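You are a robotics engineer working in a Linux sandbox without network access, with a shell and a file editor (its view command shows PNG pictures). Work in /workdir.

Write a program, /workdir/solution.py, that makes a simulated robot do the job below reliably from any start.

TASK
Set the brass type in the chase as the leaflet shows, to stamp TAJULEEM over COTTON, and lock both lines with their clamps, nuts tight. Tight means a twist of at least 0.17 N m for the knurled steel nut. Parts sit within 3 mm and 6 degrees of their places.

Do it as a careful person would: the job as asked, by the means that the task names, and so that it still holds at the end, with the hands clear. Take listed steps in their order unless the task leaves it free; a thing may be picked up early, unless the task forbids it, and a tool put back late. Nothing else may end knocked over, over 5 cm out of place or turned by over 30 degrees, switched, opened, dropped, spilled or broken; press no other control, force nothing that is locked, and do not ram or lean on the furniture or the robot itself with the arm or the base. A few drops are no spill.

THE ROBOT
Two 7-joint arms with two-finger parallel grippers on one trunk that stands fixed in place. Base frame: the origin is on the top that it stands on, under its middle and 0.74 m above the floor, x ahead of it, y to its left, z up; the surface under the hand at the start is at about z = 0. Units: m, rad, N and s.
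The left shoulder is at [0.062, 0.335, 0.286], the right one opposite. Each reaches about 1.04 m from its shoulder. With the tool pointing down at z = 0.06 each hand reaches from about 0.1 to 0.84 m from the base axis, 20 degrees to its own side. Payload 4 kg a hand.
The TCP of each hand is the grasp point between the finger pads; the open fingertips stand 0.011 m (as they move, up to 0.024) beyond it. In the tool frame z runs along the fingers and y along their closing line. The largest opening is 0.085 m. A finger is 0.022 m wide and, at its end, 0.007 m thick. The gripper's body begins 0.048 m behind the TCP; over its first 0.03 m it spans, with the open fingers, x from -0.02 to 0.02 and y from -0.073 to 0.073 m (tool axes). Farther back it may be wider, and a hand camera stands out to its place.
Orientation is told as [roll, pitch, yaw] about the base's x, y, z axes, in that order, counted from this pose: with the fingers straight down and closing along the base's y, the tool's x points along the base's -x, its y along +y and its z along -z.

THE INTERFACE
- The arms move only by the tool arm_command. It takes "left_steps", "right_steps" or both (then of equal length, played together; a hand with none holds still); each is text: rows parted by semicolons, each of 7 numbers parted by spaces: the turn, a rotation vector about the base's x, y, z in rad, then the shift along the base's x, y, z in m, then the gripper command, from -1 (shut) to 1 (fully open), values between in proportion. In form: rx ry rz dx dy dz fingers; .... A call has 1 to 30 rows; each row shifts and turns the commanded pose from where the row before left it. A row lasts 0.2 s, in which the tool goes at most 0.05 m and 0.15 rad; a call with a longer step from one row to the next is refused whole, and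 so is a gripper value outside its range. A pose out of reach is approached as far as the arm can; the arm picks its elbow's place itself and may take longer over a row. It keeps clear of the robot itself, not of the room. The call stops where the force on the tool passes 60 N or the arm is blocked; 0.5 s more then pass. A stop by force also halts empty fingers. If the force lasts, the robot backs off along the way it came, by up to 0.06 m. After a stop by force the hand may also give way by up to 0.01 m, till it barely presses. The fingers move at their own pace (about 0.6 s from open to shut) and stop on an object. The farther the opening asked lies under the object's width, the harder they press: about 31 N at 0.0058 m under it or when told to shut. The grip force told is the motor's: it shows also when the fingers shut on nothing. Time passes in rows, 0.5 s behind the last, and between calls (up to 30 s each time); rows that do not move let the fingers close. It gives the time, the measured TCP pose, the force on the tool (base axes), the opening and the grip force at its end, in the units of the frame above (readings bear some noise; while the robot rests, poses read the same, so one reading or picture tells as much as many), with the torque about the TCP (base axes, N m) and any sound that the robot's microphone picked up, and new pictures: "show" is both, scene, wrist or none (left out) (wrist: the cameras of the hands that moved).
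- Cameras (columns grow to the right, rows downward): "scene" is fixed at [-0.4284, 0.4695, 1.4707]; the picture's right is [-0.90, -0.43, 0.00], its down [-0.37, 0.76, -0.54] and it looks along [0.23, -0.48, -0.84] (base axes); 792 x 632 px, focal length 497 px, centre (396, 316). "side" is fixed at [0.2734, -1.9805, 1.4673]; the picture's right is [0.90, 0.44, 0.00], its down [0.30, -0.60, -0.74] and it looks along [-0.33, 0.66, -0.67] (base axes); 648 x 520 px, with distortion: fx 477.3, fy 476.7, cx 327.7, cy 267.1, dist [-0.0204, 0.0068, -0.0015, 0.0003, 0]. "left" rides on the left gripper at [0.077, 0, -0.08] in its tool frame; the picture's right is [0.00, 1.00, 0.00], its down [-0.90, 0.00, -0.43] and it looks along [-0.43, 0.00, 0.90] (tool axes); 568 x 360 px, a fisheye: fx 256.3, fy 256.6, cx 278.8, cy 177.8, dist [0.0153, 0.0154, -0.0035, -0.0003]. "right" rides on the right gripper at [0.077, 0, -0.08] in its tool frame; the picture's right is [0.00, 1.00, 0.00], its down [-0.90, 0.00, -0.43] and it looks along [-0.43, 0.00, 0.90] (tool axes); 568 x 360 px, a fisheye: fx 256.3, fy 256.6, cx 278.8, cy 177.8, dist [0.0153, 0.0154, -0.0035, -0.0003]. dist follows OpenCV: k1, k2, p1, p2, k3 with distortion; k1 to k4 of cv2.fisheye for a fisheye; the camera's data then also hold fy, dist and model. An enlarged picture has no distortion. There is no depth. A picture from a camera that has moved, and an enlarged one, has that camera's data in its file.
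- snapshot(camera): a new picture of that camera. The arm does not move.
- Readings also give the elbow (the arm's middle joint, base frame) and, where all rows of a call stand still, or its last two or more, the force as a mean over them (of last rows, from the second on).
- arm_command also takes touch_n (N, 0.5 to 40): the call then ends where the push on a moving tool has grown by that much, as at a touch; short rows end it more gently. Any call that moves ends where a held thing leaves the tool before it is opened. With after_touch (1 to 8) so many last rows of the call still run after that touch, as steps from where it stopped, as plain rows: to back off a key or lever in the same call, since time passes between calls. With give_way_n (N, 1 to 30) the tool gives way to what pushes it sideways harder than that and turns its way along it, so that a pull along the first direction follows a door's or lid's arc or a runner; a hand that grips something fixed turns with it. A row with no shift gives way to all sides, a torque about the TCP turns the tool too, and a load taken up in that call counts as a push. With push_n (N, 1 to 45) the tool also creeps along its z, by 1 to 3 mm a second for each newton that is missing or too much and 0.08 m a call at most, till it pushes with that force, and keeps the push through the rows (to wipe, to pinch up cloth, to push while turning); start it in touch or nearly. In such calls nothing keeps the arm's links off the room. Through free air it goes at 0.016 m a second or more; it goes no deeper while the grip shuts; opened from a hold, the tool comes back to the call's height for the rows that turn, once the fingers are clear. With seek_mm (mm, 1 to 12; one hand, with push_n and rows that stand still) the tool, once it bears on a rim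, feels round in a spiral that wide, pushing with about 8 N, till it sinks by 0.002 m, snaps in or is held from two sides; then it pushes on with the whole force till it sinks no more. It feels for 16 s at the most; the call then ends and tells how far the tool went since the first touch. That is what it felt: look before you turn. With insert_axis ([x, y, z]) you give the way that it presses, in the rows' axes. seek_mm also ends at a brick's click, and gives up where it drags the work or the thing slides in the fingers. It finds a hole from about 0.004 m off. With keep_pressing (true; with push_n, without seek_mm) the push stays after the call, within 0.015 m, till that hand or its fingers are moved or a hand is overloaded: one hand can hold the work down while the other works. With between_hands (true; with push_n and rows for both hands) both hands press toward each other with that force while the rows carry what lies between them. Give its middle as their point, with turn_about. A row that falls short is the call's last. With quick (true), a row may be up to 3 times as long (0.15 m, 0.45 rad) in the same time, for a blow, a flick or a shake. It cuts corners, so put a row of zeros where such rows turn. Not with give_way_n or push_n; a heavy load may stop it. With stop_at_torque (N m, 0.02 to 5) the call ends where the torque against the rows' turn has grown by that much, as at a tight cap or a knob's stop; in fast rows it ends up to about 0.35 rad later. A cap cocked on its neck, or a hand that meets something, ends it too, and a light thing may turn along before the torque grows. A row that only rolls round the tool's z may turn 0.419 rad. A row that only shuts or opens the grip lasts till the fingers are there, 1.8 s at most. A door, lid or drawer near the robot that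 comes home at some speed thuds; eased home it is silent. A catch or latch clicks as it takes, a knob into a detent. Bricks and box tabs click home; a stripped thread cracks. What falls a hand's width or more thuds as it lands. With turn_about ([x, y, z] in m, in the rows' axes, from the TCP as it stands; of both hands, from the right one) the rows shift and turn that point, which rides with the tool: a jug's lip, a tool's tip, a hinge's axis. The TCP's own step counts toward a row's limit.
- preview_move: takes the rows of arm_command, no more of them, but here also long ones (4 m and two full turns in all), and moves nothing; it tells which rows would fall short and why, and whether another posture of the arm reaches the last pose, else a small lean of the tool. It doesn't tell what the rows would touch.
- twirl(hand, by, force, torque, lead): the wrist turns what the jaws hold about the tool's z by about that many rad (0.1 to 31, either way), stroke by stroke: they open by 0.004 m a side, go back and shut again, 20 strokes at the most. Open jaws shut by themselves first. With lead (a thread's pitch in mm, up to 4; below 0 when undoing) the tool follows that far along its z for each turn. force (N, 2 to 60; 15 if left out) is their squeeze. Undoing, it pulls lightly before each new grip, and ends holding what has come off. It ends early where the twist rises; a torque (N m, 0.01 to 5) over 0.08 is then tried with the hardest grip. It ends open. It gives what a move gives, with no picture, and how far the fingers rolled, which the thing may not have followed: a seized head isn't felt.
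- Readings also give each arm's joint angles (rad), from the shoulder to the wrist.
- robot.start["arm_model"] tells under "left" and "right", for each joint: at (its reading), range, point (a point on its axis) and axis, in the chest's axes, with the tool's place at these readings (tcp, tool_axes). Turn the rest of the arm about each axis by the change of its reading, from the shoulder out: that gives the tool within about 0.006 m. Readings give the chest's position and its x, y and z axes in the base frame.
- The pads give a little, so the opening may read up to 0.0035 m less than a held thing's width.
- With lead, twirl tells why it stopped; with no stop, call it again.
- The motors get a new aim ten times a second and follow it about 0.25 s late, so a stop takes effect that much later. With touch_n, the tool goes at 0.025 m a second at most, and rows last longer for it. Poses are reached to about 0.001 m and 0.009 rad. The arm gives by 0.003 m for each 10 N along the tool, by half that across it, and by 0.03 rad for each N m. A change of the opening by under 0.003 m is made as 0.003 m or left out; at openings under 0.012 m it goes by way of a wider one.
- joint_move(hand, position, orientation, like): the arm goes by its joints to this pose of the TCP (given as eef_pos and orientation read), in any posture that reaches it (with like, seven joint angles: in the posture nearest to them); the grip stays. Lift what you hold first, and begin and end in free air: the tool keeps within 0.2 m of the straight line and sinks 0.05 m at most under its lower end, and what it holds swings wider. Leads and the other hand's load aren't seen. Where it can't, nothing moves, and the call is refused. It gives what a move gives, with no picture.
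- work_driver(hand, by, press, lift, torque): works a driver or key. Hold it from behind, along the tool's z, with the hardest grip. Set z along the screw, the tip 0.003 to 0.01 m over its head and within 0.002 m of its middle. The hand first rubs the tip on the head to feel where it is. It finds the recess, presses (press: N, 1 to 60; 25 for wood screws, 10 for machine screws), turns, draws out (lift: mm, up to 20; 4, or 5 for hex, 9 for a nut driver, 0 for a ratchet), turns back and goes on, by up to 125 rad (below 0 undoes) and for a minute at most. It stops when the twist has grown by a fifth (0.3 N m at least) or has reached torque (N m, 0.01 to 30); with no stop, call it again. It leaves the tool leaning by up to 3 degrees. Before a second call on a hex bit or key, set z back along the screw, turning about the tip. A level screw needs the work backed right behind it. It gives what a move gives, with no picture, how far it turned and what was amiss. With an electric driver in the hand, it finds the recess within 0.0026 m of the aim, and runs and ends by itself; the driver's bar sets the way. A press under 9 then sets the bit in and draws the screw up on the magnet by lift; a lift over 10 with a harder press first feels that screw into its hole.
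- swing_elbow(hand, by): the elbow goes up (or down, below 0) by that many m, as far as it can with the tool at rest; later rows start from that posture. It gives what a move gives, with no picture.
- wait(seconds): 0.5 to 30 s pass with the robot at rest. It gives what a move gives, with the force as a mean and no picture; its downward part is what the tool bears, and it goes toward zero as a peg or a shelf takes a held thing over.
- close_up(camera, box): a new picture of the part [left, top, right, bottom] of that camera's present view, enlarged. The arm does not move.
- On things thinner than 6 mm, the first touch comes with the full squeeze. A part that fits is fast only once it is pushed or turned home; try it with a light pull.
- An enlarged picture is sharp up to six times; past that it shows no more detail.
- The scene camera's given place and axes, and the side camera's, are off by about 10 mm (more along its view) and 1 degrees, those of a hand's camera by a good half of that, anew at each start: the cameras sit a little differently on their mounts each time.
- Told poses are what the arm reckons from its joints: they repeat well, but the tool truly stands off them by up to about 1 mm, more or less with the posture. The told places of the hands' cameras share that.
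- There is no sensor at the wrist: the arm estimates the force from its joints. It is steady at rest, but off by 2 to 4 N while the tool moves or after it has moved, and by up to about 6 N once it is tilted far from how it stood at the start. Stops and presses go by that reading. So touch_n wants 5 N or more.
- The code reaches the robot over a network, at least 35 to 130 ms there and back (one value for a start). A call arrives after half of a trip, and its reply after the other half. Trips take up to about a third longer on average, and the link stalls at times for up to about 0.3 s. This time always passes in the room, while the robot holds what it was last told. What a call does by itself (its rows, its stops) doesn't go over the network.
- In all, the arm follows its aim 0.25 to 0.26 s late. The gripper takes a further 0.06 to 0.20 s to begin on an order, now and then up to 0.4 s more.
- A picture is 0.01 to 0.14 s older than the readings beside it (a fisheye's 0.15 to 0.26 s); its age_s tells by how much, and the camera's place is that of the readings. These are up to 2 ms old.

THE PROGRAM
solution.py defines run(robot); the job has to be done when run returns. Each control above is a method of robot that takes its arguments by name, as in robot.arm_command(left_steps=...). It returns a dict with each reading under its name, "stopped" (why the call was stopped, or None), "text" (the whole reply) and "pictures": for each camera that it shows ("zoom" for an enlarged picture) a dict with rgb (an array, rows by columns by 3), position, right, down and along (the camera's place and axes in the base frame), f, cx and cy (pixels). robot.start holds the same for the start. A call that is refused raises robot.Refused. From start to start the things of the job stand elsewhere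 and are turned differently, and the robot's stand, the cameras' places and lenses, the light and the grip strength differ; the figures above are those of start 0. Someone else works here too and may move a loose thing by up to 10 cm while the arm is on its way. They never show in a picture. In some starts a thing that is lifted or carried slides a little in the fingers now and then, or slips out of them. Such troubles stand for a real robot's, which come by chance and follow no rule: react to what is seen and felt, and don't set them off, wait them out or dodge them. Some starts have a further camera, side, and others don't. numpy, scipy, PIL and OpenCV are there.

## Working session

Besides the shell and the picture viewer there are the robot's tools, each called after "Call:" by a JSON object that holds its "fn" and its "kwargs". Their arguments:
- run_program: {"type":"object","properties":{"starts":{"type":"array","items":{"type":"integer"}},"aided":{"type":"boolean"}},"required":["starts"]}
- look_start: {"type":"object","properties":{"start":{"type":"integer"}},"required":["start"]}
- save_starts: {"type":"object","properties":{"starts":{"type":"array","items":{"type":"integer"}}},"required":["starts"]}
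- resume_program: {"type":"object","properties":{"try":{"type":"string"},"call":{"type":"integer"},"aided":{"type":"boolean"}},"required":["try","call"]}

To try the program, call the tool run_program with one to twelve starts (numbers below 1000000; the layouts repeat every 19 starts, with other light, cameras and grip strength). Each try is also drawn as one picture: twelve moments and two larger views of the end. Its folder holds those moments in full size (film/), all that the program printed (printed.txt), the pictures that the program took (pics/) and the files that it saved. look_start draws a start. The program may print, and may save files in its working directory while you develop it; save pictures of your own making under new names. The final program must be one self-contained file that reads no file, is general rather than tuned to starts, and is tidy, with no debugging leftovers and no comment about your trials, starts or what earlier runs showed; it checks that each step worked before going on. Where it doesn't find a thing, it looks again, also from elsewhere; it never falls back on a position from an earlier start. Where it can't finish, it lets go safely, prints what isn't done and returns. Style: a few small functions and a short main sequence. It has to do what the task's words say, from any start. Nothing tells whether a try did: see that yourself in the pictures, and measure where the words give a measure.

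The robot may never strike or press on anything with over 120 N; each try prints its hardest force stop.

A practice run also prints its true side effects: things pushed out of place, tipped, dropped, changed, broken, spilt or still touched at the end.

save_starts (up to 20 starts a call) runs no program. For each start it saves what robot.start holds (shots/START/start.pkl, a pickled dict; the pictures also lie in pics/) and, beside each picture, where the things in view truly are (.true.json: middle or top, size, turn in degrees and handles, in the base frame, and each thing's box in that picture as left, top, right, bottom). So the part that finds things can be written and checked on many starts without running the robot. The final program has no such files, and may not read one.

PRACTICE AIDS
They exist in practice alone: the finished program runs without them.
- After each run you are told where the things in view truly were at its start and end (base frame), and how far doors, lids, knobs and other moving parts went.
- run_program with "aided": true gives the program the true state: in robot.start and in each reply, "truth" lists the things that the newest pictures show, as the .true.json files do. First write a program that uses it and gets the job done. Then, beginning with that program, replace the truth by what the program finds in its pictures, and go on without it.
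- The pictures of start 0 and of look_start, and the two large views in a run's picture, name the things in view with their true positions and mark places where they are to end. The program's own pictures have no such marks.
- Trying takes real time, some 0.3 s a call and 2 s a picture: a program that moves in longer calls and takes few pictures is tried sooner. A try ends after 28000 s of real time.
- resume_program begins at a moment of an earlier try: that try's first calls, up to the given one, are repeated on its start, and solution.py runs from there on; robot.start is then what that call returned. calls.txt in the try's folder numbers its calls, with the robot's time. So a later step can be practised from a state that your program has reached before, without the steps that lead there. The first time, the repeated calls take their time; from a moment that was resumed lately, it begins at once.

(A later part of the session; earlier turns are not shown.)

View /workdir/m1.png

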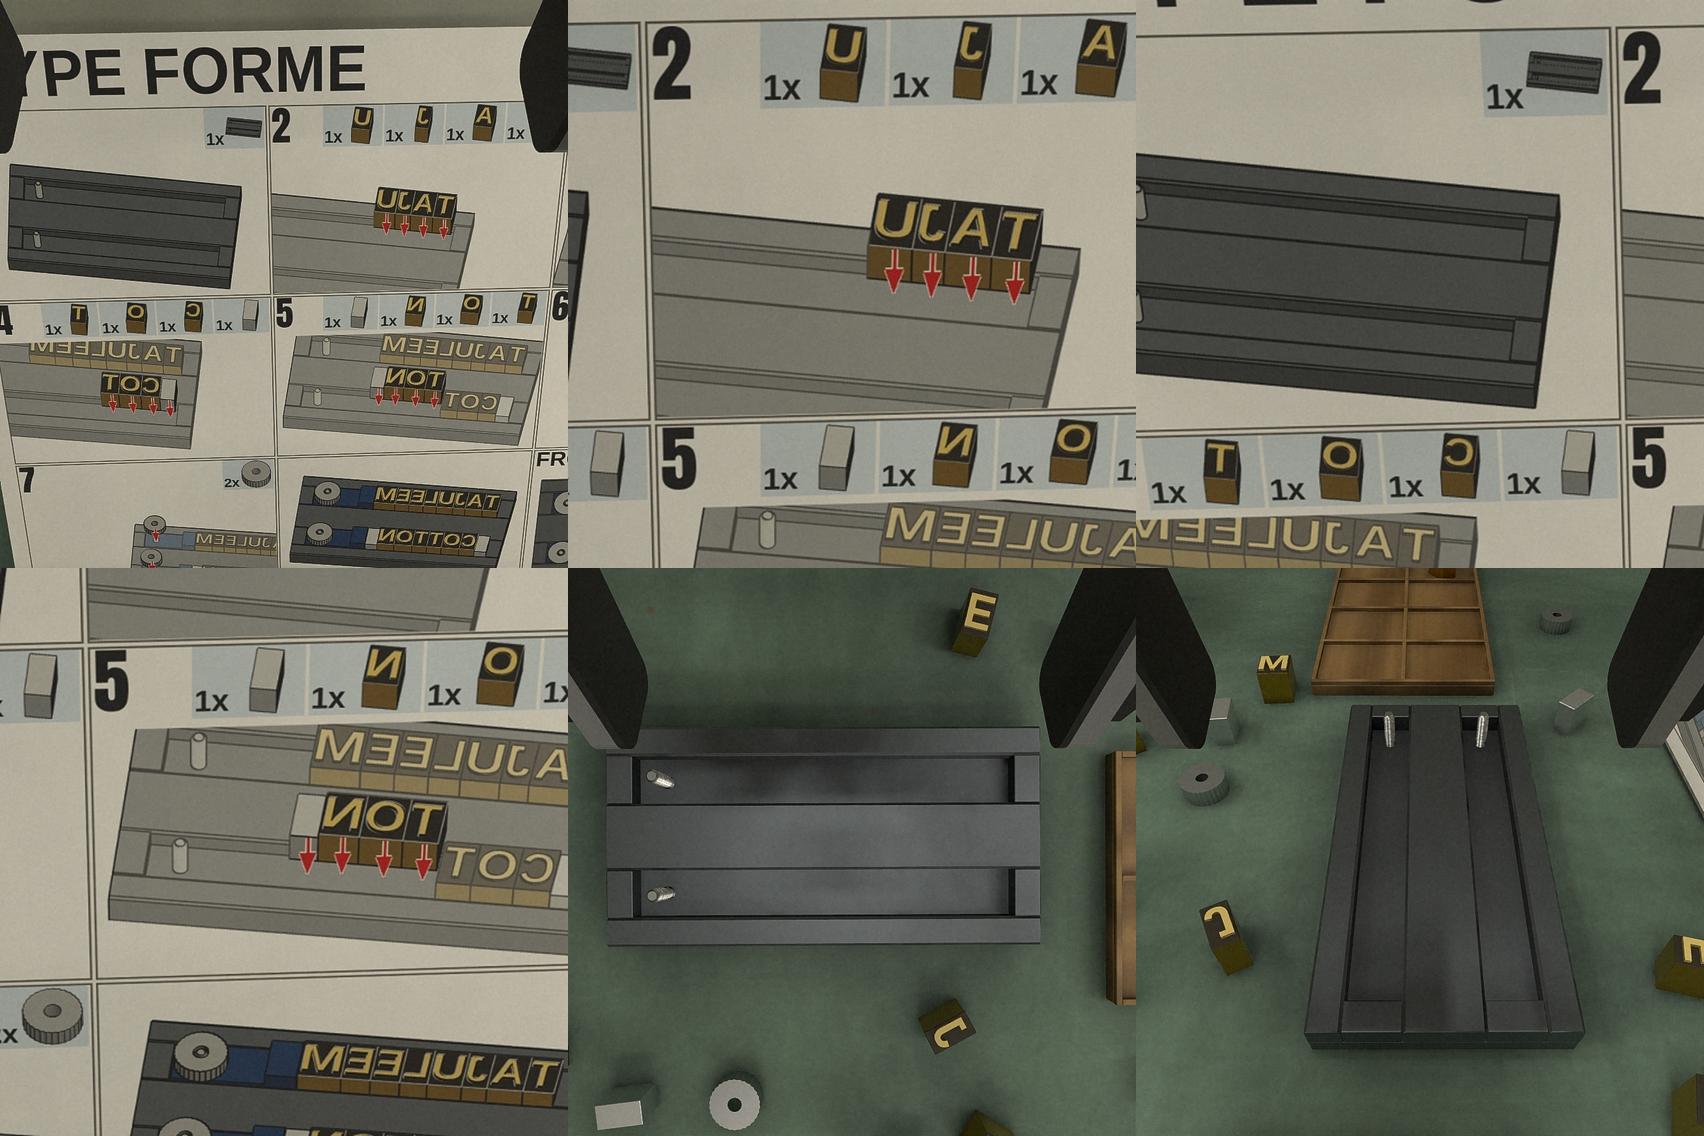

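View /workdir/m2.png

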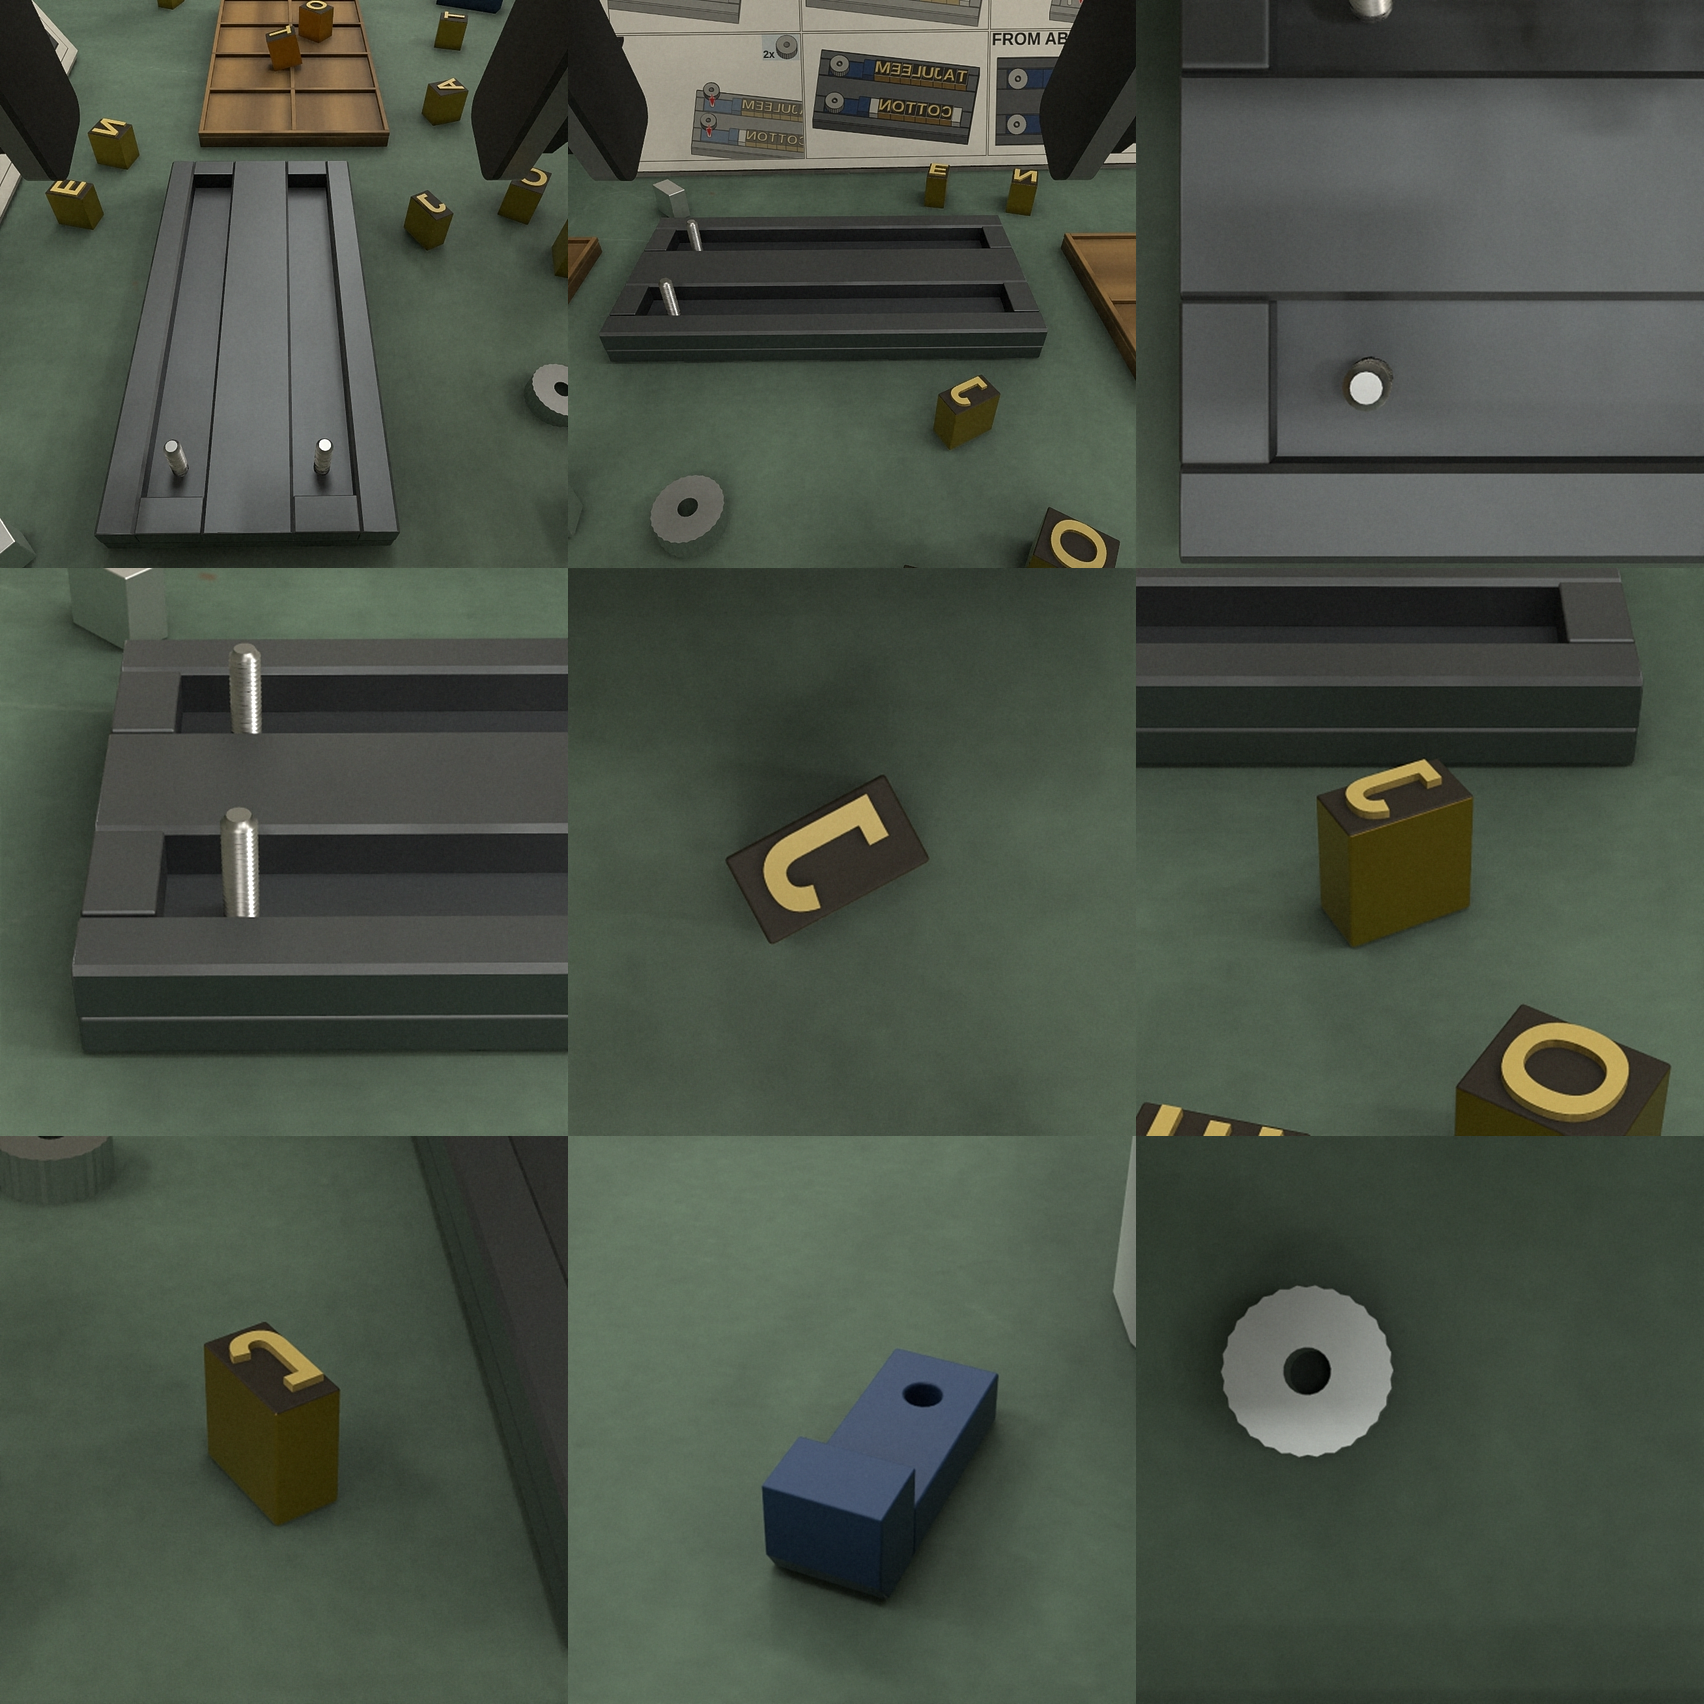

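```bash
cd /workdir; cat > meas.py <<'E'
import json,numpy as np,cv2
from scipy.optimize import least_squares
from scipy.spatial.transform import Rotation as Rot
d='runs/003_start2/pics/'
C={i:json.load(open(d+f'{i:03d}_zoom.json')) for i in (11,15,19,23,27,30,34,38,42,50,54)}
org={11:(568,568),15:(1136,568),19:(0,0),23:(568,0),27:(1136,0),30:(0,568),34:(568,568),38:(1136,568),42:(0,1136),50:(568,1136),54:(1136,1136)}
obs={ # montage coords
'top_near_fix':{11:(1039,944),15:(1305,1032),19:(346,161),23:(1047,333)},
'top_far_fix':{11:(1039,727),15:(1584,1032),19:(174,161),23:(999,216)},
'top_near_stud':{11:(607,945),15:(1351,706),19:(399,532),23:(600,336),27:(1181,556),30:(74,964)},
'top_far_stud':{11:(607,728),15:(1518,706),19:(96,533),23:(656,216),30:(126,640)},
'bot_near_stud':{23:(610,360),30:(83,1051),19:(393,545)},
'mid_near_stud':{30:(81,1018),23:(605,350)},
'studN':{11:(652,896),15:(1389,714),19:(325,444),23:(665,282),27:(1366,388),30:(239,814)},
'studF':{11:(652,776),15:(1482,715),19:(171,445),23:(691,222),30:(245,649)},
'J1':{34:(885,775),38:(1438,760),42:(277,1412)},
'J2':{34:(929,857),38:(1473,797),42:(339,1388)},
'J3':{34:(772,943),38:(1350,835),42:(266,1323)},
'J4':{34:(726,859),38:(1317,797),42:(205,1344)},
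'J3b':{38:(1353,946)} ,
}
obs.pop('J3b')
def cam(i,e):
    c=C[i];R=np.array([c['right'],c['down'],c['along']]).T
    return R@Rot.from_rotvec(e[:3]).as_matrix(),np.array(c['position'])+R@e[3:6],c
def proj(i,e,P):
    R,t,c=cam(i,e);q=(P-t)@R
    return np.array([q[0]/q[2]*c['f']+c['cx'],q[1]/q[2]*c['f']+c['cy']])
def uv(i,p): return np.array([567-(p[0]-org[i][0]),567-(p[1]-org[i][1])])
def back(i,e,p,z):
    R,t,c=cam(i,e);u=uv(i,p);r=R@[(u[0]-c['cx'])/c['f'],(u[1]-c['cy'])/c['f'],1];return t+r*(z-t[2])/r[2]
def res(x):
    return np.concatenate([proj(i,x[:6],x[6+3*k:9+3*k])-uv(i,p) for k,o in enumerate(obs.values()) for i,p in o.items()])
s=least_squares(res,np.r_[np.zeros(6),np.tile([.35,.07,.015],len(obs))],loss='soft_l1')
e=s.x[:6]
print(e,np.round(s.fun,1))
for k,n in enumerate(obs): print(n,np.round(s.x[6+3*k:9+3*k]*1000,1))
zt=s.x[8]
for y in (727,753,757,800,804,868,871,915,919,945): print(y,np.round(back(11,e,(820,y),zt)*1000,1))
for x in (607,633,1014,1039): print(x,np.round(back(11,e,(x,780),zt)*1000,1))
for y in (69,78,292,301,457,463,474,556,563): print(y,np.round(back(27,e,(1400,y),zt)*1000,1))
for x in (1181,1270,1277): print(x,np.round(back(27,e,(x,400),zt)*1000,1))
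for i in C: print(i,C[i]['f'],C[i]['cx'],C[i]['cy'])
print('nut',back(54,np.zeros(6),(1222,1371),.009)-back(54,np.zeros(6),(1393,1371),.009),back(54,np.zeros(6),(1283,1371),.009)-back(54,np.zeros(6),(1331,1371),.009))
E
python3 meas.py
```

```text
[ 0.00239058 -0.01308702  0.00399256  0.00026818  0.00030557  0.00268336] [ -0.1  -0.    0.   -0.4  -1.2  -1.7   0.1   2.2  -0.7  -2.2  -0.4  -0.1
   0.2  -0.3   1.6   0.4   0.6   0.2  -1.3   1.    0.9   1.7   0.2   3.9
  -0.4  -0.2   0.7  -1.1   1.1  -0.3   0.7   0.4   0.5  -0.2  -5.8  -1.
  -0.3   0.1  -0.3  -1.2   0.5   0.2   0.2   0.8   0.    0.   -0.   -0.1
   0.4   0.2   0.4   0.3  -0.6  -0.3   0.4   2.2  -0.7   0.3   0.3  -0.4
   0.2   0.4  -1.6   0.6  -1.    0.1  -0.3   0.9   0.   -0.4   0.   -0.4
  -0.6 -18.3 -69.1   4.    0.1   0.4   0.5  20.8  54.7  -3.5   0.8   0.4
  -0.3   2.7  55.8 -16.5  -0.3  -0.4  -0.1  -2.7 -65.4  20.5]
top_near_fix [305.1 -18.5  17.4]
top_far_fix [404.3 -19.   18.2]
top_near_stud [306.1 180.2  18. ]
top_far_stud [405.  180.   18.3]
bot_near_stud [305.  180.2   0.7]
mid_near_stud [303.5 179.5   9.4]
studN [329.2 155.3  29.3]
studF [381.6 155.   29.4]
J1 [276.4  18.   18.6]
J2 [266.7  13.3  25.9]
J3 [256.8  31.4  22.8]
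J4 [266.5  36.7  21.6]
727 [405.7  82.3  17.4]
753 [393.7  82.4  17.4]
757 [391.9  82.4  17.4]
800 [372.   82.5  17.4]
804 [370.2  82.5  17.4]
868 [340.7  82.6  17.4]
871 [339.4  82.6  17.4]
915 [319.1  82.7  17.4]
919 [317.3  82.7  17.4]
945 [305.3  82.8  17.4]
607 [381.5 179.9  17.4]
633 [381.5 168.1  17.4]
1014 [381.   -7.2  17.4]
1039 [381.  -18.9  17.4]
69 [371.  151.2  17.4]
78 [369.8 151.2  17.4]
292 [341.2 151.2  17.4]
301 [340.  151.2  17.4]
457 [319.2 151.2  17.4]
463 [318.4 151.2  17.4]
474 [316.9 151.2  17.4]
556 [306.  151.2  17.4]
563 [305.1 151.2  17.4]
1181 [326.8 180.4  17.4]
1270 [326.8 168.5  17.4]
1277 [326.8 167.6  17.4]
11 520.2 280.5 277.8
15 520.2 280.5 277.8
19 520.2 280.5 277.8
23 520.2 280.5 277.8
27 1418.7 276.9 270.9
30 1418.7 276.9 270.9
34 1584.1 276.4 269.8
38 1584.1 276.4 269.8
42 1584.1 276.4 269.8
50 1418.7 276.9 270.9
54 1418.7 276.9 270.9
nut [-7.83174970e-05  2.41885546e-02  0.00000000e+00] [-2.19838069e-05  6.78975367e-03  0.00000000e+00]
```

```bash
cd /workdir; cat > solution.py <<'E'
import numpy as np, cv2, pickle, time
from scipy.spatial.transform import Rotation as Rot
R0=np.diag([-1.,1,-1])
def rows(a): return ';'.join(' '.join(f'{v:.5f}' for v in r) for r in a)
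def show(r,h='right'): print(r['t'],r['stopped'],r[h+'_eef_pos'],r[h+'_orientation'],r[h+'_contact_force'],r[h+'_grip_width'],r[h+'_joint angles'])
def run(robot):
    r=robot.joint_move(hand='left',position=[0.35,0.55,0.3],orientation=[0,0,0])
    show(r)
    for rr in ([[0,0,3,0,0,0,1]],[[0,0,-3,0,0,0,1],[0,0,-3,0,0,0,1]],[[0,0,0,0,0,-.2,1],[0,0,0,0,0.5,0,1]],[[0,0,0,0,0,-.2,1],[0,0,0,-.3,-0.3,0,1]],[[0,0,0,0,0,-.2,1],[0,0,0,-.3,0,0,1]],[[0,0,0,0,0,-.2,1]]):
        t=time.time(); p=robot.preview_move(right_steps=rows(rr)); print(time.time()-t,{k:v for k,v in p.items() if k!='pictures'})
    for k in range(3):
        r=robot.arm_command(right_steps=rows([[0,0,0.1,0,-0.01,-0.02,1]]*3)); show(r)
        r=robot.wait(seconds=0.5); show(r)
    print(r['text'])
    for k in range(5):
        r=robot.arm_command(right_steps=rows([[0,0,0,0.0003,0,0,1]])); show(r)
    for k in range(3):
        r=robot.arm_command(right_steps=rows([[0,0,0,0,0,0,1]]*2)); show(r)
    p=np.array(r['right_eef_pos']); d=np.array([0.44,-0.16,0.05])-p
    r=robot.arm_command(right_steps=rows([[0,0,-0.9/8,*(d/8),1]]*8)); show(r)
    for g in (1,0,-0.3,-0.5,-0.7,-1):
        r=robot.arm_command(right_steps=rows([[0,0,0,0,0,0,g]])); show(r)
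        r=robot.arm_command(right_steps=rows([[0,0,0,0,0,-0.003,g]]*16),touch_n=6); show(r)
        r=robot.wait(seconds=0.5); show(r)
        if g==1: print(r['text'])
        r=robot.arm_command(right_steps=rows([[0,0,0,0,0,(0.04-r['right_eef_pos'][2])/2,g]]*2)); show(r)
    for b in ([-50,-50,100,100],[100,0,460,360],[0,0,568,360],[270,170,290,190],[180,0,380,100]):
        try:
            r=robot.close_up(camera='right',box=b); print(b,r['text'],{a:(v if a!='rgb' else v.shape) for a,v in r['pictures']['zoom'].items() if a in ('f','cx','cy','rgb','along')}, list(r))
        except robot.Refused as e: print(b,e)
    r=robot.arm_command(right_steps=rows([[0,0,0,0,0,0.04,1]]*3)); show(r)
    for k in range(4):
        r=robot.arm_command(right_steps=rows([[0,0,0.14,0,0,0,1]]*8)); show(r); print(r['text'][:200])
E
```

```text
(no output)
```

Call:
{"fn": "run_program", "kwargs": {"starts": [2], "aided": true}}

```text
start 2: the program ran to its end; ended at 58 s after 56 calls; force stops 0; side effects: none; picture: runs/004_start2/film.png
truly, at the start (base frame, m): brass t letter middle [0.207, -0.195, 0.012], turned -105.0 degrees; brass a letter middle [0.234, -0.091, 0.012], turned -72.0 degrees; brass j letter middle [0.266, 0.024, 0.012], turned -152.0 degrees; brass u letter middle [0.442, -0.275, 0.012], turned 156.0 degrees; brass l letter middle [0.173, 0.164, 0.012], turned 35.0 degrees; brass e letter middle [0.454, 0.011, 0.012], turned 76.0 degrees; brass e letter middle [0.196, 0.046, 0.012], turned 165.0 degrees; brass m letter middle [0.254, 0.218, 0.012], turned 4.0 degrees; blue wedge clamp middle [0.13, 0.244, 0.01], turned -16.0 degrees; blank spacer middle [0.44, 0.185, 0.01], turned -45.0 degrees; brass c letter middle [0.402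, 0.503, 0.012], turned -153.0 degrees; brass o letter middle [0.316, -0.195, 0.02], turned 49.0 degrees; brass t letter middle [0.365, 0.385, 0.02], turned 34.0 degrees; brass t letter middle [0.341, -0.145, 0.022], turned 95.0 degrees; brass o letter middle [0.209, 0.004, 0.012], turned 148.0 degrees; brass n letter middle [0.444, -0.044, 0.012], turned 72.0 degrees
truly, at the end (base frame, m): brass t letter middle [0.207, -0.195, 0.012], turned -105.0 degrees; brass a letter middle [0.234, -0.091, 0.012], turned -72.0 degrees; brass j letter middle [0.266, 0.024, 0.012], turned -152.0 degrees; brass u letter middle [0.442, -0.275, 0.012], turned 156.0 degrees; brass l letter middle [0.173, 0.164, 0.012], turned 35.0 degrees; brass e letter middle [0.454, 0.011, 0.012], turned 76.0 degrees; brass e letter middle [0.196, 0.046, 0.012], turned 165.0 degrees; brass m letter middle [0.254, 0.218, 0.012], turned 4.0 degrees; blue wedge clamp middle [0.13, 0.244, 0.01], turned -16.0 degrees; blank spacer middle [0.44, 0.185, 0.01], turned -45.0 degrees; brass c letter middle [0.402, 0.503, 0.012], turned -153.0 degrees; brass o letter middle [0.316, -0.195, 0.02], turned 49.0 degrees; brass t letter middle [0.365, 0.385, 0.02], turned 34.0 degrees; brass t letter middle [0.341, -0.145, 0.022], turned 95.0 degrees; brass o letter middle [0.209, 0.004, 0.012], turned 148.0 degrees; brass n letter middle [0.444, -0.044, 0.012], turned 72.0 degrees
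0, 360] 1.07 times; it has an f, cx and cy of its own {'along': array([ 0.4291,  0.0011, -0.9033]), 'f': 274.3, 'cx': 281.0, 'cy': 278.7, 'rgb': (568, 568, 3)} ['stopped', 'text', '1.07 times; it has an f, cx and cy of its own', 'truth', 'pictures']
[0, 0, 568, 360] 0.52 times; it has an f, cx and cy of its own {'along': array([ 0.4291,  0.0011, -0.9032]), 'f': 132.4, 'cx': 283.8, 'cy': 283.8, 'rgb': (568, 568, 3)} ['stopped', 'text', '0.52 times; it has an f, cx and cy of its own', 'truth', 'pictures']
[270, 170, 290, 190] 8.27 times; it has an f, cx and cy of its own {'along': array([ 0.4291,  0.0011, -0.9032]), 'f': 2118.9, 'cx': 273.9, 'cy': 265.6, 'rgb': (568, 568, 3)} ['stopped', 'text', '8.27 times; it has an f, cx and cy of its own', 'truth', 'pictures']
[180, 0, 380, 100] 2.27 times; it has an f, cx and cy of its own {'along': array([ 0.4291,  0.0011, -0.9032]), 'f': 580.6, 'cx': 280.0, 'cy': 627.1, 'rgb': (568, 568, 3)} ['stopped', 'text', '2.27 times; it has an f, cx and cy of its own', 'truth', 'pictures']
52.6 None [0.4408, -0.1606, 0.1608] [0.002, -0.002, 0.0] [0.9, -0.4, -1.3] 0.0851 [0.056, 0.48, -0.506, 1.82, 0.286, 0.911, 2.45]
54.8 None [0.4411, -0.1602, 0.1605] [0.001, -0.002, 1.12] [1.2, 1.9, -1.7] 0.0851 [-0.33, 0.803, -1.264, 1.805, 0.829, 1.187, 3.063]
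t: 54.8
left_eef_pos: [0.3502, 0.5502, 0.2997]
left_orientation: [0.0, -0.002, 0.002]
left_contact_force: [0.2, -0.2, -0.6]
left_wrist_torque: [0.06, -0.12, 0.14]
left_grip_width: 0.0851
left_grip_for
56.6 None [0.4395, -0.1595, 0.1599] [0.0, 0.002, 1.582] [-0.6, 0.8, 0.5] 0.0851 [-0.216, 1.504, -2.084, 1.812, 1.365, 2.049, 3.058]
t: 56.6
left_eef_pos: [0.3502, 0.5503, 0.2999]
left_orientation: [0.001, -0.002, 0.002]
left_contact_force: [0.1, -0.2, -0.7]
left_wrist_torque: [0.06, -0.11, 0.14]
left_grip_width: 0.0851
left_grip_f
57.4 None [0.4382, -0.1601, 0.1594] [-0.002, 0.002, 1.588] [-0.2, 1.0, 0.4] 0.0851 [-0.216, 1.504, -2.084, 1.817, 1.363, 2.049, 3.063]
t: 57.4
left_eef_pos: [0.3502, 0.5502, 0.2999]
left_orientation: [0.001, -0.002, 0.002]
left_contact_force: [0.1, -0.1, -0.6]
left_wrist_torque: [0.06, -0.12, 0.13]
left_grip_width: 0.0851
left_grip_f
58.1 None [0.4377, -0.1592, 0.1595] [-0.002, 0.002, 1.59] [0.3, 0.5, 0.4] 0.0851 [-0.215, 1.503, -2.082, 1.819, 1.363, 2.047, 3.06]
t: 58.1
left_eef_pos: [0.3502, 0.5502, 0.2998]
left_orientation: [0.001, -0.002, 0.002]
left_contact_force: [0.2, -0.2, -0.6]
left_wrist_torque: [0.07, -0.11, 0.14]
left_grip_width: 0.0851
left_grip_f
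```

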